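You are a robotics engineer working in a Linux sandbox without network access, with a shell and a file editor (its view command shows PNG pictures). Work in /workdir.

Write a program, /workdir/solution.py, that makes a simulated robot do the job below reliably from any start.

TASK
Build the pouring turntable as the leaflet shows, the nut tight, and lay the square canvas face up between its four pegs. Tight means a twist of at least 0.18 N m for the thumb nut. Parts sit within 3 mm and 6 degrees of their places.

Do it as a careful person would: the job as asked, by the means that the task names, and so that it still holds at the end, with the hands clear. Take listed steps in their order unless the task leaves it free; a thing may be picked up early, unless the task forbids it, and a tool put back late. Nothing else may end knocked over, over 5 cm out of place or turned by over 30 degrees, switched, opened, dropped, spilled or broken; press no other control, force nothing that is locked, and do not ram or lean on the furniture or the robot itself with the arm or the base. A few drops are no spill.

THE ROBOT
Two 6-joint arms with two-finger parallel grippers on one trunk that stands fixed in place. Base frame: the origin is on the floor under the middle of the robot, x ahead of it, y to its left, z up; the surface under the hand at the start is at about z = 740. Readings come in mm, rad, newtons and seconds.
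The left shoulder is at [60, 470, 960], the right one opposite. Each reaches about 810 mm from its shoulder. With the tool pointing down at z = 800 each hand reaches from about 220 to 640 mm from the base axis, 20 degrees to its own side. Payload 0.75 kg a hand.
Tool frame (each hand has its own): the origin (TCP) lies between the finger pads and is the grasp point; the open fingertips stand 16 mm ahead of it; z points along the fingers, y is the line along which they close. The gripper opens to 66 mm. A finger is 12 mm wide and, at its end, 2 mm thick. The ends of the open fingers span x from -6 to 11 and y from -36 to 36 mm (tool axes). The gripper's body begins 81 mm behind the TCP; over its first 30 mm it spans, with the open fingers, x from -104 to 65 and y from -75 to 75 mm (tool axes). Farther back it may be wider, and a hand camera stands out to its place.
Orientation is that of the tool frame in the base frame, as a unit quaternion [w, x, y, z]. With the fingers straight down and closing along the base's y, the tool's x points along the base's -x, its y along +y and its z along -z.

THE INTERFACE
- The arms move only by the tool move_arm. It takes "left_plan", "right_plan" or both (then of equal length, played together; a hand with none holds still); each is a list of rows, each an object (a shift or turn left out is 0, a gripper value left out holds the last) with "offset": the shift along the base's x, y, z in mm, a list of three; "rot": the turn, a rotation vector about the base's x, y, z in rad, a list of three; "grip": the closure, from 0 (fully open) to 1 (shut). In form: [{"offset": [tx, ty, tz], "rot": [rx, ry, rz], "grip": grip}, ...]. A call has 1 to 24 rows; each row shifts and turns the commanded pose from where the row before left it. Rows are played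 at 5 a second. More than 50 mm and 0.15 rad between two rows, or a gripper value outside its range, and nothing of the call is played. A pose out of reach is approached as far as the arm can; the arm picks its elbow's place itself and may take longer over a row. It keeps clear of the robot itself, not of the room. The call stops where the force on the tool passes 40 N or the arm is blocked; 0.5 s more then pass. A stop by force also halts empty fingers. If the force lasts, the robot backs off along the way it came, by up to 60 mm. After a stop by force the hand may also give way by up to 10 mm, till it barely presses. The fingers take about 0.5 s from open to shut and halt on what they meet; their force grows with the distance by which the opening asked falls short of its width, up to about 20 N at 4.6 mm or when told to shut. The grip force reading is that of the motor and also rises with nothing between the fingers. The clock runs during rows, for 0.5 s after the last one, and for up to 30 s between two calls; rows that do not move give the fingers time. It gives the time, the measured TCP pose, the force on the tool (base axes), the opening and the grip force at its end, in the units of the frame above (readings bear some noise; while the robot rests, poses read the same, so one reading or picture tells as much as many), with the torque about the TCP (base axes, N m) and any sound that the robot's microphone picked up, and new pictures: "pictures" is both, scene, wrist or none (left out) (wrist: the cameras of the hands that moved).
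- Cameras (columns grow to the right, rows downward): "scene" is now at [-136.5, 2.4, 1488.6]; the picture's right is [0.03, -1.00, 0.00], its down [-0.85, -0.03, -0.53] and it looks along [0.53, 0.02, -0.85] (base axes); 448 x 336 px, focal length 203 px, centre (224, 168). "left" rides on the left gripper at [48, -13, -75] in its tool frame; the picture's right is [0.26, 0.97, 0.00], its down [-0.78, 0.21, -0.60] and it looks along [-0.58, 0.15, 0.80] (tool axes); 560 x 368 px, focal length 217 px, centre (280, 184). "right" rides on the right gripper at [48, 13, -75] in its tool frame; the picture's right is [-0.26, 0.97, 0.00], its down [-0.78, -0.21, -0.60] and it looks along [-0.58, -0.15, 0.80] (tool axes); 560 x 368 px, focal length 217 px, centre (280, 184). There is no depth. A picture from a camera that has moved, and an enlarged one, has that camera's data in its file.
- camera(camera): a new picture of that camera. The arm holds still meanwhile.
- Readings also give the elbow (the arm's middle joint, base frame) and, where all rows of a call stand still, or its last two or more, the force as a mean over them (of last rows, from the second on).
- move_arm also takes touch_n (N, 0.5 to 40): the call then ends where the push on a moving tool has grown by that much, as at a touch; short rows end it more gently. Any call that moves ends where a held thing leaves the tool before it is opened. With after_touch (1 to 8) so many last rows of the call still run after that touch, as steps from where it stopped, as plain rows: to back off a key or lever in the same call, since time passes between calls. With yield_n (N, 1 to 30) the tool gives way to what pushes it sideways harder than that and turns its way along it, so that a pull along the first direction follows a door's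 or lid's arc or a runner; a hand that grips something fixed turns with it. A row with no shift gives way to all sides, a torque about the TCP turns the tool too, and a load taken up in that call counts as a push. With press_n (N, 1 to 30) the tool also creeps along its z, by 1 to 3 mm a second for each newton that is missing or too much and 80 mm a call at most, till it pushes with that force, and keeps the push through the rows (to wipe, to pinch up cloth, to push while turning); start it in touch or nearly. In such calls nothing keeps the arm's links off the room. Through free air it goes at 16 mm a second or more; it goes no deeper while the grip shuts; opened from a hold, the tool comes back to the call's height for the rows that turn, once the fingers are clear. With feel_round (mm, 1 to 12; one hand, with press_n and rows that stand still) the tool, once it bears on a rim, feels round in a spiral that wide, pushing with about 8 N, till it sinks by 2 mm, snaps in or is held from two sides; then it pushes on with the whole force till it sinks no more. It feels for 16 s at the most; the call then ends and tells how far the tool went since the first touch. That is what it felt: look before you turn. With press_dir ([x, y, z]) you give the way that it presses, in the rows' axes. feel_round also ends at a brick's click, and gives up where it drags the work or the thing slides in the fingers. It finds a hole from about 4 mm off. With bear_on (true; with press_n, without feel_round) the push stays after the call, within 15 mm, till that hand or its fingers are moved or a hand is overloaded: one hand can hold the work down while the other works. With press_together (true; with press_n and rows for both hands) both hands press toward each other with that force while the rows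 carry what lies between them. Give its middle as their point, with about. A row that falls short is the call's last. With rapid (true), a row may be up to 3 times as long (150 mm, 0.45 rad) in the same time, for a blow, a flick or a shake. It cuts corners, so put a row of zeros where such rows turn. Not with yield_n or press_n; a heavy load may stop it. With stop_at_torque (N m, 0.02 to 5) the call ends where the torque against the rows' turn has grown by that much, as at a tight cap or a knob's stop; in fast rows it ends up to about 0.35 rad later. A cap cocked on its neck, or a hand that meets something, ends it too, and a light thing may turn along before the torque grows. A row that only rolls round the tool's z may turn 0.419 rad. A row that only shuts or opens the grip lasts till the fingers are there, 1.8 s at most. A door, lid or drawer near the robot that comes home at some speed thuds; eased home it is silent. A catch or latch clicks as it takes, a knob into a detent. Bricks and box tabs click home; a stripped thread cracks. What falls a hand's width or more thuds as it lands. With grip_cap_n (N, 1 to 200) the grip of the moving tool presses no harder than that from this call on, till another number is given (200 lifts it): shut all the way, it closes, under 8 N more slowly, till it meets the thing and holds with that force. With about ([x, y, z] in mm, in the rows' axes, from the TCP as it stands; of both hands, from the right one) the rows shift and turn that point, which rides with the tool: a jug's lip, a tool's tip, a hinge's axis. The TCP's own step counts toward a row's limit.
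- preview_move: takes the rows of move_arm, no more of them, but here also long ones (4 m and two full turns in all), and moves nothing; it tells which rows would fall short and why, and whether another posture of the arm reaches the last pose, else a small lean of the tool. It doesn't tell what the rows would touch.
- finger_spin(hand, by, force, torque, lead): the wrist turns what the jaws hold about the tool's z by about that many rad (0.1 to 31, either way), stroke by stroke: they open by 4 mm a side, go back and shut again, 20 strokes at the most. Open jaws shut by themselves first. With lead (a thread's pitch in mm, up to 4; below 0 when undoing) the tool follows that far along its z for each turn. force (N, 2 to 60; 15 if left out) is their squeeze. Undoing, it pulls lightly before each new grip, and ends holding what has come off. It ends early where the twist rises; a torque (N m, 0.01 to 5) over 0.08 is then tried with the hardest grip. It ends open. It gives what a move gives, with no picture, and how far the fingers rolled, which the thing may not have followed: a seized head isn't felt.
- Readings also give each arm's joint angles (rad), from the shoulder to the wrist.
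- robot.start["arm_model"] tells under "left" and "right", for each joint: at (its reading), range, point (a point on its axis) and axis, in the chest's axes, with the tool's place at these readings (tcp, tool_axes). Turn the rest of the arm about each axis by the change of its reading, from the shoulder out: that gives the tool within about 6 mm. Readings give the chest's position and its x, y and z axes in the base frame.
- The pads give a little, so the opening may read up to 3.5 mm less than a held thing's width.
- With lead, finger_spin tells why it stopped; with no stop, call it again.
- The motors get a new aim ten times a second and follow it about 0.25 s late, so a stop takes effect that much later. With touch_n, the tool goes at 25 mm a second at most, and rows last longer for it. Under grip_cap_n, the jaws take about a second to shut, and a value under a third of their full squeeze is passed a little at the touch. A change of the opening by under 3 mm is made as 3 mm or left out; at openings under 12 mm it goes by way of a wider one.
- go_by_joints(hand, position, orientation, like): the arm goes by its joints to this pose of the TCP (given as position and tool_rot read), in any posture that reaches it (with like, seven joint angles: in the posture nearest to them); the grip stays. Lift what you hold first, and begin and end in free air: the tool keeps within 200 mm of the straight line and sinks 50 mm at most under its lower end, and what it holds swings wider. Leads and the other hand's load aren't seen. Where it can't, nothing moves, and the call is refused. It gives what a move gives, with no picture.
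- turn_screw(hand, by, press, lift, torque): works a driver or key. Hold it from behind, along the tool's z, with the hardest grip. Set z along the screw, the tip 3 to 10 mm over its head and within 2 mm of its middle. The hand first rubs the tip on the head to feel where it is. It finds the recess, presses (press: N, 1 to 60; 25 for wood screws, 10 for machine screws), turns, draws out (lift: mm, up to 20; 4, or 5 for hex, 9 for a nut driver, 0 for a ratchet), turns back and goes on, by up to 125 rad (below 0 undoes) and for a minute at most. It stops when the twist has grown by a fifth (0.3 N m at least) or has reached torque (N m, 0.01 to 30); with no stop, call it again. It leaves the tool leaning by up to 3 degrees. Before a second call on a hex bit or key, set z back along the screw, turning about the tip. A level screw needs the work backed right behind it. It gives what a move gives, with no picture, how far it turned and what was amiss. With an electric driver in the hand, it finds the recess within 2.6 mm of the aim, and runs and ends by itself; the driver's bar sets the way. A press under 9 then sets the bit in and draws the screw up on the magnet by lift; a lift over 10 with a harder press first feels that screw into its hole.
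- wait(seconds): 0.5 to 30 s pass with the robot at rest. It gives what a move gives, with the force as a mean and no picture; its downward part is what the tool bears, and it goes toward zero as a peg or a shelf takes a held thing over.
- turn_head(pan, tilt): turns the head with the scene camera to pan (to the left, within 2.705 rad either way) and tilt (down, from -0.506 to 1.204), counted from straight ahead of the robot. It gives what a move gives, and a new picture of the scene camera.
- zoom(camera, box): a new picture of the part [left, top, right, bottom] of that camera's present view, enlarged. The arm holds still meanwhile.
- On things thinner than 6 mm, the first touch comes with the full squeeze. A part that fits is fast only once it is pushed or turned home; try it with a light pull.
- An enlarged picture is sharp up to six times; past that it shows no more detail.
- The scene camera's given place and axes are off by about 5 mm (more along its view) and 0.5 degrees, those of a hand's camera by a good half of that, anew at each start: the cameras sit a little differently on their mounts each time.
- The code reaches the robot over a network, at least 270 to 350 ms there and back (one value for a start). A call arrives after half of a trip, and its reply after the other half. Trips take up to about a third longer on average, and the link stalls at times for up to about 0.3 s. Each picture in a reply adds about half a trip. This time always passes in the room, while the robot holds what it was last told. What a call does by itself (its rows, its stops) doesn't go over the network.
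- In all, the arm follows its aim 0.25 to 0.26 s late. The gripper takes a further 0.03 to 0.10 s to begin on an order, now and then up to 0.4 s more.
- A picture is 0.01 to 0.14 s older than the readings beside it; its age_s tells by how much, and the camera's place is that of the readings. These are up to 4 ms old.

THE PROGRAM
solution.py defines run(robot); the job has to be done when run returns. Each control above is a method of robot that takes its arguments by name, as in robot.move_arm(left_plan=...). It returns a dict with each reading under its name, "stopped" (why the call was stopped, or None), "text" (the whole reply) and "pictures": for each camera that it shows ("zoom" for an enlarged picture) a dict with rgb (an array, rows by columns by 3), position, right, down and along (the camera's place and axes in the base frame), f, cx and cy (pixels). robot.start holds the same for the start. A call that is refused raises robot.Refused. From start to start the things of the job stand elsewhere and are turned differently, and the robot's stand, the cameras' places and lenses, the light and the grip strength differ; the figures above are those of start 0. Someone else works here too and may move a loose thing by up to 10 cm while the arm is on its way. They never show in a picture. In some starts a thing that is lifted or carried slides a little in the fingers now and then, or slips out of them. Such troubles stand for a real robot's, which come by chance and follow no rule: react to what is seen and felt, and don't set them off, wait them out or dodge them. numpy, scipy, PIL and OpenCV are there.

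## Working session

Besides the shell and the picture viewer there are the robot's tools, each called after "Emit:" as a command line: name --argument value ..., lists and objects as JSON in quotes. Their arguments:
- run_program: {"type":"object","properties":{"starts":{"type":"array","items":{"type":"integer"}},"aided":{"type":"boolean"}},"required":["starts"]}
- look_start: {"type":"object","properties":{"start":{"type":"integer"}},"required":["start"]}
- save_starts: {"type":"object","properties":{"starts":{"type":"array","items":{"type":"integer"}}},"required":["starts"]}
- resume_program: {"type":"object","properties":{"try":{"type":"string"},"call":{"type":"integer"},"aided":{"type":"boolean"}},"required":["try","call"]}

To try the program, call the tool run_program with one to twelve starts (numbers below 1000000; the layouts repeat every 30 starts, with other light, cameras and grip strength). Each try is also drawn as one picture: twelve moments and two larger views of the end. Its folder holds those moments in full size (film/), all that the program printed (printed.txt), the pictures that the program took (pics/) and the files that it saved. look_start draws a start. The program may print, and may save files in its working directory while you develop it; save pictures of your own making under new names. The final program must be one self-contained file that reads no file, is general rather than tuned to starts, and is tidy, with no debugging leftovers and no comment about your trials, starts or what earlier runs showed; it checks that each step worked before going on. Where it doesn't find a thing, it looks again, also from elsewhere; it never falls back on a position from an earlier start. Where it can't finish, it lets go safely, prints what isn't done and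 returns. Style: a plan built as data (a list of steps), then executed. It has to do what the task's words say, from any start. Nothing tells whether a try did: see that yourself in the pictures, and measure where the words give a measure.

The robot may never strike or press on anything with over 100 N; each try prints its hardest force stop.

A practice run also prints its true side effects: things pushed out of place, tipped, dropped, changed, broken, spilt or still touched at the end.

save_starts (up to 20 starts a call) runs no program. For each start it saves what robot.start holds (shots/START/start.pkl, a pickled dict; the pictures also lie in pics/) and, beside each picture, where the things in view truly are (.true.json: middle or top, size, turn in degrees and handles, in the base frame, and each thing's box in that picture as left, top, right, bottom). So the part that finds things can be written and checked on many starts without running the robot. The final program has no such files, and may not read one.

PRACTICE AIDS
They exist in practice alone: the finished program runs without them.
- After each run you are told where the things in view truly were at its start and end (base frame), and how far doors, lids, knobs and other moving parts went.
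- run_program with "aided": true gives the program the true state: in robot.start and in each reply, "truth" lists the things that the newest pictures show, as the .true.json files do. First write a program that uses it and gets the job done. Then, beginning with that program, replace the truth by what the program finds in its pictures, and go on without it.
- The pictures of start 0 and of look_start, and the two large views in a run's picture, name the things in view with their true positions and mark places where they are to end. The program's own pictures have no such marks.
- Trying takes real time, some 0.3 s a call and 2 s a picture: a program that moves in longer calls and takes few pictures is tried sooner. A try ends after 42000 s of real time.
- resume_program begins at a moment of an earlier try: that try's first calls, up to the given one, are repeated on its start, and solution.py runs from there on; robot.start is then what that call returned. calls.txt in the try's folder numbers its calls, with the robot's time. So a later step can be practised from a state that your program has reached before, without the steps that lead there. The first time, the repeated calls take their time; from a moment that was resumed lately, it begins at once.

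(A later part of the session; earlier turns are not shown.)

```bash
cd /workdir && cat src/70_bench.py
```

```text
# ---------------------------------------------------------------- the bench

# The things in the order in which they are sought, each with what it is laid out on, and how high.
STOCK = [("canvas", None, 40), ("foot", None, 0), ("leaflet", None, 0), ("blue arm", None, 0), ("pink arm", None, 0),
         ("peg block", None, 0), ("washer board", None, 0), ("hub", None, 0), ("bearing", None, 0),
         *[("peg", "peg block", 4)] * 4, ("nut", "washer board", 8), ("washer", "washer board", 16)]
ARMS = ("blue arm", "pink arm")
TOPPLERS = ("hub", "peg")
SMALL_PARTS = ("hub", "bearing", "peg", "nut", "washer")
LANDINGS = ("washer board", "peg block", "foot", "pink arm", "blue arm", "canvas")      # what those may fall on

# Where the left hand looks from, mirrored for the right: x, y, yaw, lean.
LOOKOUTS = [(330, 300, -1.1, 0.0), (300, 200, 0.0, 0.55), (340, 200, 0.9, -0.2), (300, 20, 0.0, 0.55),
            (300, 380, 0.0, 0.55), (450, 300, 1.57, 0.3), (450, 150, 1.57, 0.3), (450, 150, -1.57, 0.3)]


def tool_pose(point, yaw=0.0, lean=0.0):
    """The tool with its pads at a point, turned by yaw and leaning about its closing axis."""
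    return pose(t=point) @ turn_z(yaw) @ turn_y(math.pi + lean) @ pose(t=-PAD)


def shows_notch(name, T):
    """Whether a cross arm at this pose has its notch up."""
    return (name == "blue arm") == (tilt(T) < math.pi / 2)


def footprint(thing, T):
    return apply(T, shape_points(thing.shape))


class Room:
    """The things as obstacles, where they are now."""

    def __init__(self, world, skip=(), also=()):
        self.things = [(thing, thing.pose, inverse(thing.pose)) for thing in world.things
                       if thing.known and not thing.makes_way and thing not in skip or thing in also]

    def distances(self, points, within=60.0):
        """From each point to the nearest thing, up to within."""
        least = np.full(len(points), within)
        for thing, T, back in self.things:
            near = ((points - T[:3, 3]) ** 2).sum(1) < (math.hypot(thing.shape.radius, thing.shape.height) + within) ** 2
            if near.any():
                local = apply(back, points[near])
                least[near] = np.min([least[near]] + [solid.distance(local) for solid in thing.shape.solids], 0)
        return least

    def clearance(self, hand, q, cloud):
        """The room that a hand has to spare at these joint angles."""
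        points, margins = cloud
        true = apply(hand.true_pose(q), points)
        spare = np.min([self.distances(true, 40.0), true[:, 2] - TABLE, true[:, 1] - WALL], 0) - margins
        as_read = apply(hand.kinematics.tool(q), points) - (0, 0, TABLE)
        return min(spare.min(), SHAPES["deck"].solids[0].distance(as_read).min() - 3)


class Bench:
    """Keeps track of all that stands on the table, and moves the hands among it."""

    def __init__(self, robot):
        self.robot, self.world = robot, World()
        self.left, self.right = self.hands = [Hand(self.world, robot, side) for side in SIDES]
        head = Frame(self.world, None, np.eye(4), np.zeros(6))
        self.scene = Camera(self.world, robot, "scene", head, np.eye(4), [4, 4, 7, 0.009, 0.009, 0.009])
        self.stock = {Thing(self.world, name, SHAPES[name]): laid_out for name, *laid_out in STOCK}
        self.deck, self.stand, self.rib, self.stud = (Thing(self.world, name, SHAPES[name])
                                                      for name in ("deck", "stand", "rib", "stud"))
        self.world.put(self.deck, None, shift(z=TABLE), np.zeros(6))
        self.calibrated = False
        self.front = None       # how far ahead the table begins
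        self.leads = []         # names and poses of what may be a missing thing
        self.decoys = []        # those at which a close look showed none
        self.suspects = set()   # the things that may have fallen, since a hand was at them or they look amiss
        self.canvas_way = None  # the tool's poses when it had lifted the canvas, and when it gripped it
        self.doubted = {}       # whether a thing that went astray has yet to be seen plainly

    def __getitem__(self, name):
        return self.all(name)[0]

    def all(self, name):
        return [thing for thing in self.stock if thing.name == name]

    def free_hands(self):
        return [hand for hand in self.hands if hand.gripper.makes_way]

    def empty_hands(self):
        return [hand for hand in self.free_hands() if not hand.held]

    def other(self, hand):
        return self.left if hand is self.right else self.right

    def occupant(self, name, seat):
        return next((thing for thing in self.all(name)
                     if thing.parent is seat.base and apart(thing.local, seat.place) < 10), None)

    def in_block(self, peg):
        return abs(peg.pose[2, 3] - TABLE - 4) < 2.5 and tilt(peg.pose) < 0.1

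    def forget(self, thing):
        thing.parent, thing.known = None, False

    def lose(self, thing):
        """Forgets where a thing is, and notes the place under it as the first one to search."""
        self.leads.append((thing.name, shift(z=min(0, TABLE + 60 - thing.pose[2, 3])) @ thing.pose))
        self.forget(thing)

    def is_on_rib(self, T):
        return self.rib.known and np.linalg.norm(T[:3, 3] - apply(self.rib.pose, (0, 0, 8))) < 7

    def is_on_turntable(self, thing):
        return thing.pose[2, 3] > TABLE + 55 and apart(thing.pose, self["foot"].pose) < 115

    def way_out(self, thing, T):
        """The way to lift a thing from this pose, for each mm of height: aslant if the canvas hangs over it."""
        canvas, points = self["canvas"], footprint(thing, T)
        if not canvas.known or T[2, 3] > canvas.pose[2, 3] - 10:
            return UP
        outward = (T[:3, 3] - canvas.pose[:3, 3]) * (1, 1, 0) / max(apart(T, canvas.pose), 1)
        for way in UP + np.outer((0, 0.8, 1.2, 1.6), outward):
            lifted = np.vstack([points + height * way for height in range(10, 50, 5)])
            if canvas.shape.solids[0].distance(apply(inverse(canvas.pose), lifted)).min() > 6:
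                break
        return way

    def misleads(self, name, T):
        return sum(name == other and apart(T, place) < 20 for other, place in self.decoys)

    def missing(self):
        return [thing for thing in self.stock if not thing.known and thing.name != "leaflet"]

    # ------------------------------------------------------------ seeing

    def look(self, hand, *wanted, close_up=False):
        """Takes a picture with a hand's camera; tells how the things fit it."""
        part = None
        if close_up:
            points = np.vstack([footprint(thing, thing.pose) for thing in wanted])
            part = hand.camera.frame_points(points, 30)
        self.view = hand.camera.shoot(part)
        self.world.fit(self.view, hand.gripper)
        return self.study(self.view, wanted)

    def study(self, view, wanted=()):
        """Fits the known things to a picture, the wanted ones last and with more care."""
        eye = view.camera.pose[:3, 3]
        size = {thing: view.focal * min(thing.shape.radius, 50) / np.linalg.norm(thing.pose[:3, 3] - eye)
                for thing in self.stock if thing.known and thing.name != "leaflet"}
        for thing in size:
            if thing.parent is None:
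                self.world.loosen(thing, [0.1, 0.1, 0, 0, 0, 0.001 * bool(thing.shape.period)])
        self.world.align(view, [thing for thing in size if size[thing] > 5])
        others = sorted((thing for thing in size if size[thing] > 9 and thing not in wanted), key=size.get, reverse=True)
        matches = {thing: self.world.fit(view, thing) for thing in others}
        if self["hub"].parent is self["foot"] and view.camera is not self.scene:
            self.world.put(self.stud, self["hub"], np.eye(4), np.zeros(6))
            self.world.loosen(self["hub"], [0.1, 0.1, 0, 0.002, 0.002, 0])
            matches[self.stud] = self.world.fit(view, self.stud)
            self.forget(self.stud)
        return matches | {thing: self.fit_with_care(view, thing) for thing in wanted}

    def fit_with_care(self, view, thing):
        """Fits a thing, and takes it to have moved a little if it then fits clearly better."""
        plain = self.world.fit(view, thing, commit=False)
        if plain.seen > 0.2 and (plain.score < 0.62 or not plain):
            before = self.world.covariance.copy()
            if any(thing is hand.held for hand in self.hands):
                self.world.loosen(thing, [3, 0.3, 3, 0.02, 0.15, 0.03], inverse(thing.local) @ pose(t=PAD))
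            elif thing.parent is None:
                self.world.loosen(thing, [5, 5, 0.5, 0.003, 0.003, 0.1 * bool(thing.shape.period)])
            elif thing.name in (*ARMS, "peg", "canvas"):
                self.let_spin(0.15)
            loose = self.world.fit(view, thing, commit=False)
            if not loose or loose.score < max(0.5, plain.score + 0.08 * bool(plain)):
                self.world.covariance = before
        return self.world.fit(view, thing)

    def let_spin(self, angle):
        """Allows for the turntable having turned by about this much."""
        if self["blue arm"].parent is self["hub"]:
            self.world.loosen(self["blue arm"], [0, 0, 0, 0, 0, angle])

    def level_turntable(self):
        """Takes the turntable, which tips a little under a hand, to stand level again, turned as it is."""
        for thing in (self[name] for name in ("hub", *ARMS) if self[name].root is self["foot"]):
            self.world.put(thing, thing.parent, shift(z=thing.local[2, 3]) @ turn_z(heading(thing.local)),
                           [0.2, 0.2, 0.15, 0.003, 0.003, 0.006 * bool(thing.shape.period)])
        self.let_spin(0.04)

    def place_at(self, thing, T, level):
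        """Takes a thing to be near a pose; level is whether it stands flat there."""
        spread = [0.4, 0.003, 0.003, 0.08 * bool(thing.shape.period)] if level else [1.5, 0.1, 0.1, 0.2]
        middle = pose(t=apply(T, (0, 0, thing.shape.height / 2)))
        self.world.put(thing, None, T, [25, 25, *spread], inverse(T) @ middle)

    def landings(self, thing):
        """What a thing may be on, likeliest first, each with the height at which it is then."""
        name, level = self.stock[thing]
        places = [(self[name] if name else None, TABLE + level), (None, TABLE)]
        if thing.name in SMALL_PARTS:
            places += [(self[other], apply(self[other].pose, (0, 0, SHAPES[other].face[2] - 5 * (other == "foot")))[2])
                       for other in LANDINGS if other == name or thing in self.suspects]
        return [(support, z) for support, z in dict.fromkeys(places) if support is None or support.known]

    def guesses(self, view, thing, support, z, former):
        """Poses in which a picture may show a thing at this height, each with whether it lies flat."""
        shape, thing.known = thing.shape, False
        places = self.world.candidates(view, thing, z, support)
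        places += [T for T in former if shape.colour in METALS and abs(T[2, 3] - z) < 2 and tilt(T) < 0.1]
        guesses = [(T, support is not self["foot"]) for T in places]
        yaws = np.arange(0, 6.2, shape.period or math.pi / 6)
        may_lie = thing.name in TOPPLERS or thing in self.suspects
        for angle in shape.rests if may_lie and abs(z - TABLE - 4) > 1 else ():
            rest = lying(shape, angle)
            rise = apply(rest, (0, 0, shape.middle))[2] - (shape.middle if shape.period else shape.face[2])
            guesses += [(shift(z=-rise) @ T @ turn_z(yaw) @ rest, angle == math.pi)
                        for T in self.world.candidates(view, thing, z + rise, support)[:2]
                        if view.is_near(T) or thing.name in TOPPLERS for yaw in yaws]
        middle = lambda T: apply(inverse(support.pose) @ T, (0, 0, shape.height / 2))[:2]
        return [(T, level) for T, level in guesses if support is None or support.shape.covers(*middle(T), 5)]

    def discover(self, views, thing, former=()):
        """Seeks a thing all over these pictures and at its former poses, and takes the pose that fits best."""
        wide = 6.5 if thing.name == "hub" else 3        # its colour merges with its shadow
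        keyed = bool(thing.shape.period)
        searches = {True: [wide, wide, 0, 0, 0, 0.04 * keyed],
                    False: [2.5, 2.5, 2.5, 0.1, 0.1 - 0.06 * keyed, 0.04 * keyed]}
        half = min(thing.shape.face[:2]) / 2
        core = lattice((-half, half, 3), (-half, half, 3), [max(4, thing.shape.middle)] * 2 + [1])
        most, best, leads = 0.4, None, []
        for support, z in self.landings(thing):
            bearers = [self["hub"], self["washer"]] if z > TABLE + 60 else []
            room = Room(self.world, [support, self.rib, self.stand, self.deck, *bearers]
                        + [other for other in self.stock if other.root is thing])
            is_free = lambda T, overlap: thing.name == "leaflet" or (
                room.distances(footprint(thing, T)).min() > -overlap and room.distances(apply(T, core)).min() > -2.5)
            for view in views if most <= 0.55 else ():
                for T, level in self.guesses(view, thing, support, z, former):
                    if not is_free(T, 10):
                        continue
                    self.place_at(thing, T, level)
                    match = self.world.fit(view, thing, searches[level], commit=False)
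                    merit = match.score - 0.1 if thing.name == "leaflet" else match.score * math.sqrt(match.seen)
                    merit -= (0.04 if keyed else 0.12) * (not level)
                    merit -= 0.2 * (not view.is_near(T)) * self.misleads(thing.name, T)
                    if match and thing.name in ARMS:
                        evidence = self.world.notch_evidence(view, thing, match.pose)
                        evidence *= 1 if shows_notch(thing.name, T) else -1
                        merit += 0.6 * min(0, evidence - 0.2 * (tilt(T) > 1))
                    HYPO.append((thing.name, merit, bool(match), level, z, match.pose))
                    leads.append((merit, T))
                    if match and merit > most and is_free(match.pose, 5):
                        most, best = merit, (view, T, level)
        thing.known = False
        if best:
            seen_in, T, level = best
            dlog('  merit', round(most, 2), 'tilt', round(math.degrees(tilt(T))))
            self.place_at(thing, T, level)
            whole = self.world.fit(seen_in, thing, searches[level]).seen > 0.7
            plain = whole and seen_in.is_near(T)
            for view in views:
                if view is not seen_in:
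                    self.world.fit(view, thing)
            self.add_support(thing)
            self.doubted[thing] = most < 0.6 or (not plain if self.calibrated else keyed and not whole)
            if plain:
                self.decoys = [(name, place) for name, place in self.decoys if name != thing.name or apart(place, T) > 20]
        elif leads:
            self.leads.append((thing.name, max(leads, key=lambda lead: lead[0])[1]))

    def examine(self, thing):
        """Finds out from close by on what a thing is, and whether it stands or how it lies."""
        T = thing.pose
        self.suspects.add(thing)
        try:
            for _ in range(4):
                hand = self.watch([thing], 125 + 0.5 * thing.shape.radius, self.empty_hands())
                if not self.stop_rolling(hand, thing):
                    break
                T = thing.pose
        finally:
            self.forget(thing)
        part = hand.camera.frame_points(footprint(thing, T), 45)
        self.look(hand)
        self.discover([self.view, hand.camera.shoot(part)], thing, [T])
        if not thing.known or apart(thing.pose, T) > 20:
            self.decoys.append((thing.name, T))

    def find_rolling(self, hand, near):
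        """Where a peg near this pose is that keeps on moving, and its step from picture to picture; else None."""
        spots, was_moving = hand.camera.shoot().yellow_spots(near), False
        for _ in range(4):
            self.robot.wait(seconds=0.5)
            earlier, spots = spots, hand.camera.shoot().yellow_spots(near)
            steps = [min((spot - other for other in earlier), key=np.linalg.norm, default=spot) for spot in spots]
            moving = [(spot, step) for spot, step in zip(spots, steps) if 2 < np.linalg.norm(step) < 30]
            dlog('   spots', np.array(spots).round().tolist(), moving)
            if moving and was_moving:
                return max(moving, key=lambda one: np.linalg.norm(one[1]))
            if all(np.linalg.norm(step) <= 2 for step in steps):
                break
            was_moving = bool(moving)
        return None

    def stop_rolling(self, hand, peg):
        """If a peg has fallen over and rolls away, sets the fingertips in its path; tells whether it did."""
        rolling = peg.name == "peg" and not hand.held and self.find_rolling(hand, peg.pose)
        if not rolling:
            return False
        (spot, step), room, cloud = rolling, Room(self.world, [peg]), hand.cloud(0)
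        reach, facing = 22 * step / np.linalg.norm(step), heading(hand.tool.pose @ turn_y(math.pi))
        self.place_at(peg, shift(*spot, TABLE), True)
        for count, lean, yaw in itertools.product((6, 5, 4), (0.2, -0.2, 0.5, -0.5), (0, 0.8, -0.8, 1.6, -1.6)):
            stop = np.clip(spot + reach + count * step, (self.front, -548), (790, 548))
            T = tool_pose((*stop, TABLE + 10), facing + yaw, lean)
            if strain(hand, room, cloud, T) < BARELY:
                dlog('   block', stop, count, lean, yaw)
                self.travel(hand, shift(z=35) @ T, 0)
                hand.go(T, speed=20)
                self.robot.wait(seconds=8)      # till the peg has come to rest against them
                self.place_at(peg, shift(*(stop - reach), TABLE), True)
                hand.rise(45)
                return True
        return False

    def follow_leads(self):
        """Takes a close look at each place that may hold a missing thing."""
        while self.leads:
            name, T = self.leads.pop(0)
            thing = next((thing for thing in self.missing() if thing.name == name), None)
            if thing and self.misleads(name, T) < 2:
                dlog('  lead', name, T[:3, 3].round())
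                self.place_at(thing, T, True)
                count = len(self.decoys)
                with contextlib.suppress(Trouble):
                    self.examine(thing)
                if not thing.known and len(self.decoys) == count:
                    self.decoys.append((name, T))

    def find_turntable(self, views):
        """Finds by its cross arms where the turntable stands, and how far it has turned."""
        foot, blue, search = self["foot"], self["blue arm"], [3, 3, 0, 0, 0, 0.04]
        arms = [self[name] for name in ARMS if self[name].root is foot]
        before, covariance = self.world.snapshot(), self.world.covariance.copy()
        self.world.loosen(foot, [8, 8, 0, 0, 0, 0])
        self.let_spin(0.1)
        most, best = 0.4, None
        for view, arm in itertools.product(views, arms):
            for T in self.world.candidates(view, arm, arm.pose[2, 3], foot):
                blue.local = blue.local @ turn_z(wrap(heading(T) - heading(arm.pose), math.pi))
                foot.local = shift(*(T[:2, 3] - arm.pose[:2, 3])) @ foot.local
                matches = [self.world.fit(view, one, search, commit=False) for one in arms]
                merit = min(bool(match) * match.score * math.sqrt(match.seen) for match in matches)
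                if merit > most:
                    most, best = merit, (view, self.world.snapshot())
                self.world.restore(before)
        dlog('  turntable', round(most, 2), bool(best))
        if best is None:
            self.world.covariance = covariance
            return
        self.world.restore(best[1])
        for arm in arms:
            self.world.fit(best[0], arm, search)

    def add_support(self, thing):
        """Notes the stand under the canvas and the rib under the washer, which are hard to see."""
        x, y, z = thing.pose[:3, 3]
        if thing.name == "canvas" and z > TABLE + 30 and not self.stand.known:
            yaw = math.pi / 2 + wrap(heading(thing.pose), math.pi / 2)
            self.world.put(self.stand, None, shift(x, y, TABLE) @ turn_z(yaw), np.zeros(6))
        if thing.name == "washer" and abs(z - TABLE - 16) < 3 and not self.rib.known:
            self.world.put(self.rib, None, shift(x, y, z - 8) @ turn_z(heading(self["washer board"].pose)), np.zeros(6))

    def review(self, views):
        """Gives up the places of the things that these pictures do not bear out."""
        matches = [pair for view in views for pair in self.study(view).items()]
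        amiss = {thing for thing, match in matches if match.seen > (0.3 if thing.name in ("foot", *ARMS) else 0.7)}
        amiss -= {thing for thing, match in matches if match and match.score > 0.47}
        if self["blue arm"].parent is self["hub"] and amiss & {self["foot"], self["blue arm"]}:
            self.find_turntable(views)
            amiss.discard(self["foot"])
        for thing in self.stock:
            if thing in amiss and thing.parent is None:
                self.lose(thing)

    def survey(self):
        """Looks over the whole table, with the hands' cameras too while something is missing."""
        for hand in self.hands:
            self.park(hand)
        picture = self.robot.turn_head(pan=0, tilt=1.0)["pictures"]["scene"]
        self.scene.note(camera_pose(picture))
        parts = [self.scene.frame_points([(x, y + aside, TABLE) for x in (210, 720) for aside in (-170, 170)], 0)
                 for y in (300, 0, -300)]
        views = [self.scene.shoot(part) for part in parts]
        self.review(views)
        for thing in self.stock:
            if not thing.known:
                self.discover(views, thing)
        if not self.calibrated:
            for hand, (lookout, gap) in itertools.product(self.hands, zip(LOOKOUTS, (66, 35, 15))):
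                self.look_out(hand, *lookout, gap)
            self.front, self.calibrated = self.scene.view_of(picture).table_front(), True
            dlog('  front', self.front)
        self.follow_leads()
        for hand, lookout in itertools.product(self.empty_hands(), LOOKOUTS[1:]):
            if self.missing():
                self.look_out(hand, *lookout, hand.OPEN)
                self.follow_leads()
        for hand in self.hands:
            self.park(hand)

    def look_out(self, hand, x, y, yaw, lean, gap):
        T = tool_pose((x, y * hand.sign, 920), yaw * hand.sign, lean)
        if hand.joints_for(T) is not None:
            self.make_way(hand)
            self.travel(hand, T, gap)
            self.look(hand)
            for thing in self.missing():
                self.discover([self.view], thing)

    def watch(self, things, distance, hands):
        """Brings the best of these hands to where its camera sees the things."""
        hand, where = plan_view(self, hands, things, distance)
        self.make_way(hand)
        self.travel(hand, where, hand.OPEN)
        return hand

    # ------------------------------------------------------------ moving

    def travel(self, hand, goal, gap=None):
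        """Takes a hand to a pose through free air, no higher and no farther round than is needed."""
        here, start, end = hand.tool.pose, hand.arm.q, hand.joints_for(goal)
        if end is None:
            raise Trouble(f"the {hand.side} hand does not reach there")
        room = Room(self.world, [hand.held], [self.other(hand).gripper])
        cloud = hand.cloud(max(hand.arm.gap, gap or 0), hand.held)
        enough = min(12, *(room.clearance(hand, q, cloud) - 1 for q in (start, end)))
        best, most = None, min(enough, 0) - 2
        for (out, back), rise in itertools.product(((0, 0), (0, 90), (90, 0)), (0, 25, 50, 80, 120, 170)):
            ends = here @ shift(z=-out), goal @ shift(z=-back)
            top = max(T[2, 3] for T in ends) + rise
            up, over = (shift(z=top - T[2, 3]) @ T for T in ends)
            stops = [q for q in map(hand.joints_toward, [ends[0]] * bool(out) + [up, over] + [ends[1]] * bool(back))
                     if q is not None]
            way = [q for a, b in itertools.pairwise([start, *stops, end])
                   for q in np.linspace(a, b, 2 + int(np.abs(b - a).max() / 0.04))[1:]]
            spare = min(room.clearance(hand, q, cloud) for q in way)
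            if spare > most:
                best, most = stops, spare
            if most >= enough:
                break
        if best is None:
            raise Trouble(f"no free way for the {hand.side} hand")
        hand.follow([q for q in best for _ in range(2)] + [end], gap=gap)

    def make_way(self, hand):
        if self.other(hand).gripper.makes_way:
            self.park(self.other(hand))

    def park(self, hand):
        """Takes a hand out of the way; with the canvas, which is kept level, back to where it lifted it."""
        goal = self.canvas_way[0] if hand.held is self["canvas"] else tool_pose((330, 450 * hand.sign, 970))
        if np.linalg.norm(hand.tool.pose[:3, 3] - goal[:3, 3]) > 50:
            self.travel(hand, goal)
```

```bash
cd /workdir && cat src/50_world.py
```

```text
# ---------------------------------------------------------------- the estimate of the world

class Frame:
    """A pose, known up to a twist in its own axes, that rides on a parent frame."""

    def __init__(self, world, parent, local, spread):
        self.world, self.parent, self.local = world, parent, local
        self.slots = world.add(self, spread)

    @property
    def pose(self):
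        return self.local if self.parent is None else self.parent.pose @ self.local

    def jacobian(self):
        """How the frame moves, as a twist in the base frame, with each entry of the filter."""
        J = np.zeros((6, len(self.world.covariance))) if self.parent is None else self.parent.jacobian()
        J[:, self.slots] += adjoint(self.pose)
        return J

    def correct(self, change):
        self.local = self.local @ from_twist(change)


class Flange:
    """Where an arm truly ends: its base is shifted and its joints read off by fixed amounts."""

    def __init__(self, world, arm):
        self.world, self.arm, self.local = world, arm, np.zeros(9)
        self.slots = world.add(self, [5, 5, 5, 0.012, 0.015, 0.025, 0.045, 0.045, 0.05])
        self.key = self.known = None

    def state(self):
        key = (self.arm.q.tobytes(), self.local.tobytes())
        if key != self.key:
            q, base = self.arm.q + self.local[3:], self.local[:3]
            self.key = key
            self.known = pose(t=base) @ self.arm.kinematics.tool(q), self.arm.kinematics.jacobian(q, -base)
        return self.known

    @property
    def pose(self):
        return self.state()[0]

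    def jacobian(self):
        J = np.zeros((6, len(self.world.covariance)))
        J[:, self.slots] = np.c_[np.eye(6)[:, :3], self.state()[1]]
        return J

    def correct(self, change):
        self.local = self.local + change


class Thing(Frame):
    def __init__(self, world, name, shape, parent=None):
        super().__init__(world, parent, np.eye(4), np.zeros(6))
        self.name, self.shape, self.known = name, shape, parent is not None
        self.makes_way = parent is not None     # true of a gripper that is not busy

    @property
    def root(self):
        """The lowest of the things that this one is mounted on."""
        return self.parent.root if isinstance(self.parent, Thing) else self


@dataclass
class Match:
    """How a thing's model fits a picture."""
    score: float = 0.0
    seen: float = 0.0       # the share of its edges that is in view
    surprise: float = 0.0   # how far it is from where it was expected, in standard deviations
    good: bool = False
    pose: np.ndarray = None

    def __bool__(self):
        return bool(self.good)


class World:
    """The Kalman filter over all frames."""

    def __init__(self):
        self.frames, self.things, self.covariance = [], [], np.zeros((0, 0))

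    def add(self, frame, spread):
        old = len(self.covariance)
        self.covariance = np.pad(self.covariance, (0, len(spread)))
        self.covariance[old:, old:] = np.diag(np.square(spread))
        self.frames.append(frame)
        if isinstance(frame, Thing):
            self.things.append(frame)
        return slice(old, old + len(spread))

    def loosen(self, frame, spread, axes=None):
        """Adds doubt about a frame; axes is the pose, in that frame, in which spread is meant."""
        A = np.eye(len(spread)) if axes is None else adjoint(axes)
        self.covariance[frame.slots, frame.slots] += A @ np.diag(np.square(spread)) @ A.T

    def put(self, thing, parent, local, spread, axes=None):
        """Gives a thing a new place, forgetting the old one."""
        thing.parent, thing.local, thing.known = parent, local, True
        self.covariance[thing.slots] = self.covariance[:, thing.slots] = 0
        self.loosen(thing, spread, axes)

    def hand_over(self, thing, parent):
        """Lets a thing ride on another frame from where it is."""
        T, J = thing.pose, thing.jacobian()
        F = np.eye(len(self.covariance))
        F[thing.slots] = adjoint(inverse(T)) @ (J if parent is None else J - parent.jacobian())
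        self.covariance = F @ self.covariance @ F.T
        thing.parent, thing.local = parent, T if parent is None else inverse(parent.pose) @ T

    def pin(self, thing, axis, value, spread):
        """Takes in that one coordinate of a thing on its parent is known."""
        column = self.covariance[:, thing.slots.start + axis]
        gain = column / (column[thing.slots.start + axis] + spread ** 2)
        self.covariance = self.covariance - np.outer(gain, column)
        self.restore(self.snapshot(), gain * (value - thing.local[axis, 3]))

    def fade(self, frame, spread, keep):
        """Lets a frame's estimate fade toward none, with that spread."""
        frame.local = from_twist(keep * to_twist(frame.local))
        self.covariance[frame.slots] *= keep
        self.covariance[:, frame.slots] *= keep
        self.loosen(frame, np.array(spread) * math.sqrt(1 - keep ** 2))

    def snapshot(self):
        return [frame.local for frame in self.frames]

    def restore(self, snapshot, change=None):
        for frame, local in zip(self.frames, snapshot):
            frame.local = local
            if change is not None:
                frame.correct(change[frame.slots])

    @staticmethod
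    def relative(thing, other):
        """How the thing moves against another frame, in its own axes, with each entry of the filter."""
        return adjoint(inverse(thing.pose)) @ (thing.jacobian() - other.jacobian())

    def in_sight(self, view, points, skip=()):
        """Which points of the base frame are in the picture and not behind something."""
        camera = view.camera.pose
        visible = view.shows(apply(inverse(camera), points))
        for other in self.things:
            if other in skip or not other.known or not visible.any():
                continue
            back = inverse(other.pose)
            near, eye = apply(back, points[visible]), apply(back, camera[:3, 3])
            rays = eye - near
            share = np.clip(-(near * rays).sum(1) / (rays * rays).sum(1), 0, 1)
            if np.linalg.norm(near + share[:, None] * rays, axis=1).min() > other.shape.radius + other.shape.height:
                continue
            grow = 1.0 if other.name == "gripper" else -0.12
            visible[visible] = ~np.any([solid.hides(near, rays, grow) for solid in other.shape.solids], 0)
        return visible

    def outline(self, view, thing):
        """Points and tangents of the thing's edges that should be seen, and their share of all."""
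        shape, flip = thing.shape, np.eye(4)
        if shape.reverse and apply(inverse(thing.pose), view.camera.pose[:3, 3])[2] < 0:
            shape, flip = SHAPES[shape.reverse], shift(z=shape.height) @ turn_x(math.pi)
        eye = apply(inverse(thing.pose @ flip), view.camera.pose[:3, 3])
        density = view.focal / max(np.linalg.norm(eye), 30) / 4
        counts = [int(np.clip(edge.length * density, 4, 70)) for edge in shape.edges]
        samples = [edge.sample((np.arange(n) + 0.5) / n, eye) for edge, n in zip(shape.edges, counts)]
        points, tangents = (np.vstack(part) for part in zip(*samples))
        if thing.name == "gripper":
            facing = np.ones(len(points), bool)
        else:
            facing = ~np.any([solid.hides(points, eye - points, -0.12) for solid in shape.solids], 0)
        lengths = np.repeat([edge.length / n for edge, n in zip(shape.edges, counts)], counts)[facing]
        points, tangents = apply(flip, points[facing]), tangents[facing] @ flip[:3, :3].T
        visible = self.in_sight(view, apply(thing.pose, points), skip=[thing])
        return points[visible], tangents[visible], lengths[visible].sum() / (lengths.sum() + 1e-9)

    @staticmethod
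    def linearise(view, M, points, tangents):
        """Pixels and normals of edge points, and how the pixels move with a twist of the thing."""
        at = apply(M, points)
        lens = np.zeros((len(at), 2, 3))
        lens[:, 0, 0] = lens[:, 1, 1] = 1
        lens[:, :, 2] = -at[:, :2] / at[:, 2:]
        lens = lens * (view.focal / at[:, 2])[:, None, None] @ M[:3, :3]
        along = np.einsum("nij,nj->ni", lens, tangents)
        normals = np.c_[-along[:, 1], along[:, 0]] / (np.linalg.norm(along, axis=1)[:, None] + 1e-9)
        motion = np.concatenate([lens, np.cross(points[:, None], lens)], axis=2)
        return view.project(at), normals, motion, np.einsum("ni,nij->nj", normals, motion)

    @staticmethod
    def sweep(view, pixels, normals, motion, rows, doubt):
        """Searches the likely twists on a grid; gives the best and the grid's step in pixels."""
        values, vectors = np.linalg.eigh(doubt)
        root = vectors * np.sqrt(np.maximum(values, 0))
        _, spreads, ways = np.linalg.svd(rows @ root / math.sqrt(len(rows)), full_matrices=False)
        spreads, ways = spreads[:6], ways[:6]
        if spreads[0] < 1.5:
            return None, 0.0
        step = 1.5
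        while np.prod(2 * np.floor(3.2 * spreads / step) + 1) > 6000:
            step *= 1.25
        ranges = [np.arange(-n, n + 1) * step / max(s, 1e-9)
                  for s, n in zip(spreads, np.floor(3.2 * spreads / step))]
        grid = np.stack(np.meshgrid(*ranges), -1).reshape(-1, len(ranges))
        grid = grid[np.linalg.norm(grid, axis=1) < 3.6]
        twists = grid @ ways @ root.T
        some = np.linspace(0, len(pixels) - 1, min(len(pixels), 200)).astype(int)
        moved = pixels[some] + np.einsum("nij,kj->kni", motion[some], twists)
        support = view.edge_support(moved, normals[some], min(6, max(1, round(step * 0.6))))
        return twists[(support - 0.006 * (grid ** 2).sum(1)).argmax()], step

    def align(self, view, things):
        """Finds roughly how a camera stands, from all these things at once."""
        for _ in range(3):
            parts = []
            for thing in things:
                points, tangents, _ = self.outline(view, thing)
                if len(points) >= 8:
                    M, H = inverse(view.camera.pose) @ thing.pose, self.relative(thing, view.camera)
                    pixels, normals, motion, rows = self.linearise(view, M, points, tangents)
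                    parts.append((pixels, normals, motion @ H, rows @ H))
            if len(parts) < 3:
                return
            pixels, normals, motion, rows = map(np.concatenate, zip(*parts))
            P = self.covariance
            if ((rows @ P) * rows).sum(1).mean() < 4 ** 2:
                return
            change, step = self.sweep(view, pixels, normals, motion, rows, P)
            information = rows.T @ rows / len(rows) / (0.7 * step) ** 2
            self.restore(self.snapshot(), change)
            P = np.linalg.solve(np.eye(len(P)) + P @ information, P)
            self.covariance = (P + P.T) / 2

    def fit(self, view, thing, search=None, commit=True):
        """Fits the thing's edges to a picture and, if they fit, learns from it.

        search is the spread of the search in the thing's axes, if not that of the filter.
        """
        points, tangents, seen = self.outline(view, thing)
        if len(points) < 12 or (thing.parent is None and seen < (0.08 if search is None else 0.15)):
            return Match()
        eye = apply(inverse(thing.pose), view.camera.pose[:3, 3])
        pixel = np.linalg.norm(eye) / view.focal
        size = min(thing.shape.radius, 40)
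        slack = np.diag([0.05 ** 2 + (0.15 * pixel) ** 2] * 3 + [(0.1 / size) ** 2 + (0.3 * pixel / size) ** 2] * 3)
        slack[:3, :3] += np.outer(eye, eye) * ((0.02 ** 2 + (0.15 * pixel) ** 2) / size ** 2)
        slack += np.diag(np.square(view.camera.SLACK))
        before, P = self.snapshot(), self.covariance
        change, own = np.zeros(len(P)), np.zeros(6)
        H = self.relative(thing, view.camera)
        doubt = H @ P @ H.T + slack if search is None else np.diag(np.square(search))
        spreads, sweeps = [2.5, 1.8, 1.3, 1.0, 1.0], 3
        while spreads:
            M = inverse(view.camera.pose) @ thing.pose @ from_twist(own)
            pixels, normals, motion, rows = self.linearise(view, M, points, tangents)
            twist, step = self.sweep(view, pixels, normals, motion, rows, doubt) if sweeps else (None, 0)
            if twist is not None:
                information = rows.T @ rows / len(rows) / (0.4 * step) ** 2
                pull = information @ twist
                doubt = doubt @ np.linalg.inv(np.eye(6) + information / 4 @ doubt)
                sweeps -= 1
            else:
                sweeps, spread = 0, spreads.pop(0)
                distance, weight = view.nearest_edges(pixels, normals, spread)
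                information = rows.T @ (rows * weight[:, None]) / spread ** 2
                pull = rows.T @ (weight * distance) / spread ** 2
            H = self.relative(thing, view.camera)
            prior = H @ P @ H.T + slack
            gain = np.linalg.inv(np.eye(6) + information @ prior)
            push = gain @ (pull + information @ (H @ change + own))
            change, own = P @ H.T @ push, slack @ push
            self.restore(before, change)
            if sweeps or len(spreads) == 3:
                points, tangents, _ = self.outline(view, thing)
                if len(points) < 12:
                    self.restore(before)
                    return Match(seen=seen)
        match = Match(float(weight.mean()), seen, math.sqrt(max(push @ prior @ push, 0)), pose=thing.pose)
        any_colour = thing.shape.colour in METALS and (search is None or match.score > 0.72)
        match.good = (match.score > 0.33 and match.surprise < 6
                      and (any_colour or self.has_colour(view, thing, search is not None)))
        if match.good and commit:
            P = P - P @ H.T @ gain @ information @ H @ P
            self.covariance = (P + P.T) / 2
        else:
            self.restore(before)
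        return match

    def has_colour(self, view, thing, sought):
        """Whether a thing shows its colour. One that is merely followed passes if its face is out of sight."""
        shape = thing.shape
        if not shape.colour or thing.name == "leaflet":
            return True
        x, y = np.mgrid[-1:1:11j, -1:1:11j].reshape(2, -1) * np.array(shape.face[:2])[:, None]
        on_face = shape.covers(x, y, -1.5) & (np.hypot(x, y) > shape.inner + 1)
        points = apply(thing.pose, np.c_[x, y, 0 * x + shape.face[2]][on_face])
        seen = self.in_sight(view, points)
        if sought and seen.sum() < 6:
            seen = self.in_sight(view, points, [thing])
        if seen.sum() < 6:
            return not sought
        return shows_colour(view.colours(points[seen]), shape.colour, False).mean() > 0.4

    def notch_evidence(self, view, arm, T):
        """How much better the middle of a cross arm at this pose fits a notch than a plain face."""
        face = T if tilt(T) < math.pi / 2 else T @ shift(z=14) @ turn_x(math.pi)
        edges = [Line((-13, y, 0), (13, y, 0)) for y in (-15, 15)] + [Circle(4.5, 0)]
        points, tangents = map(np.vstack, zip(*(edge.sample(np.arange(12) / 12, None) for edge in edges)))
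        supports = []
        for level in (face @ shift(z=6.7), face @ shift(z=14)):
            pixels, normals, *_ = self.linearise(view, inverse(view.camera.pose) @ level, points, tangents)
            supports.append(view.nearest_edges(pixels, normals, 1.2)[1])
        return np.mean((supports[0] - supports[1]) * self.in_sight(view, apply(face @ shift(z=10), points), [arm]))

    def balance(self, view):
        """Sets a picture's colour gains by the bare table; False if too little of it is seen."""
        camera = view.camera.pose
        pixels = np.mgrid[0.05:0.95:24j, 0.05:0.95:16j].reshape(2, -1).T * view.size
        rays = np.c_[(pixels - view.centre) / view.focal, np.ones(len(pixels))] @ camera[:3, :3].T
        rays = rays[rays[:, 2] < -0.1]
        points = camera[:3, 3] + rays * ((TABLE + 0.5 - camera[2, 3]) / rays[:, 2:])
        points = points[(np.abs(points[:, 0] - 410) < 210) & (np.abs(points[:, 1]) < 480)]
        points = points[self.in_sight(view, points)]
        if len(points) < 30:
            return False
        view.gains = np.ones(3)
        view.gains = np.array([140, 95, 65]) / np.maximum(np.median(view.colours(points), 0), 5)
        return True

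    def candidates(self, view, thing, level, support):
        """Places at which a thing that stands on that level might be, by its colour, best first."""
        shape = thing.shape
        cell = 1.5 if shape.radius < 30 else 3.0
        x, y = np.mgrid[150:798:cell, -552:552:cell]
        points = np.stack([x, y, np.full(x.shape, level + shape.face[2] + 0.5)], -1)
        eye, stride = view.camera.pose[:3, 3], round(6 / cell)
        some = points[stride // 2::stride, stride // 2::stride]
        rays = some.reshape(-1, 3) - eye
        ground = [other for other in self.things if other.shape.colour == "wood"
                  or support and other.root is support.root and other.shape.colour != shape.colour]
        valid = self.in_sight(view, eye + rays * (TABLE - eye[2]) / rays[:, 2:], skip=ground + [thing])
        valid &= view.focal > 0.42 * np.linalg.norm(rays, axis=1)
        valid = np.kron(valid.reshape(some.shape[:2]), np.ones((stride, stride), bool)).ravel()
        points = points.reshape(-1, 3)
        valid[valid] = view.shows(apply(inverse(view.camera.pose), points[valid]))
        if valid.sum() < 50:
            return []
        hit = np.zeros(x.size, np.float32)
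        hit[valid] = shows_colour(view.colours(points[valid]), shape.colour, True)
        if hit.sum() * cell ** 2 < 0.5 * shape.face[0] * shape.face[1]:
            return []
        hit, valid = hit.reshape(x.shape), valid.reshape(x.shape).astype(np.float32)
        rim = min(20, 0.3 * shape.radius + 3)
        half = int((shape.radius + 2 * rim) / cell)
        u, v = np.mgrid[-half:half + 1, -half:half + 1] * cell
        best, yaws = np.full(x.shape, -1.0), np.zeros(x.shape)
        angles = np.arange(0, shape.period, 8 / shape.radius) if shape.period else [0.0]
        for yaw in np.arange(-0.5, 0.5, 0.03) if thing.name == "leaflet" else angles:
            a, b = u * math.cos(yaw) + v * math.sin(yaw), v * math.cos(yaw) - u * math.sin(yaw)
            inside = shape.covers(a, b) & (np.hypot(a, b) >= shape.inner)
            around = shape.covers(a, b, rim + 2) & ~shape.covers(a, b, 2)
            if thing.name == "leaflet":
                inside, around = inside & (a > 0), (inside & (a < -3)) | (around & (a > 0) & (a < shape.face[0]))
            (sum_in, seen_in), (sum_out, seen_out) = (
                [cv2.filter2D(image, -1, (mask / mask.sum()).astype(np.float32), borderType=cv2.BORDER_CONSTANT)
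                 for image in (hit, valid)] for mask in (inside, around))
            score = sum_in / (seen_in + 0.03) - 0.8 * sum_out / (seen_out + 0.03)
            score = np.where(seen_in > 0.45, score, -1)
            yaws[score > best] = yaw
            best = np.maximum(best, score)
        found = []
        while len(found) < 4 and best.max() > 0.3:
            at = np.unravel_index(best.argmax(), best.shape)
            found.append(shift(x[at], y[at], level) @ turn_z(yaws[at]))
            best[np.hypot(x - x[at], y - y[at]) < shape.radius] = -1
        return found
```

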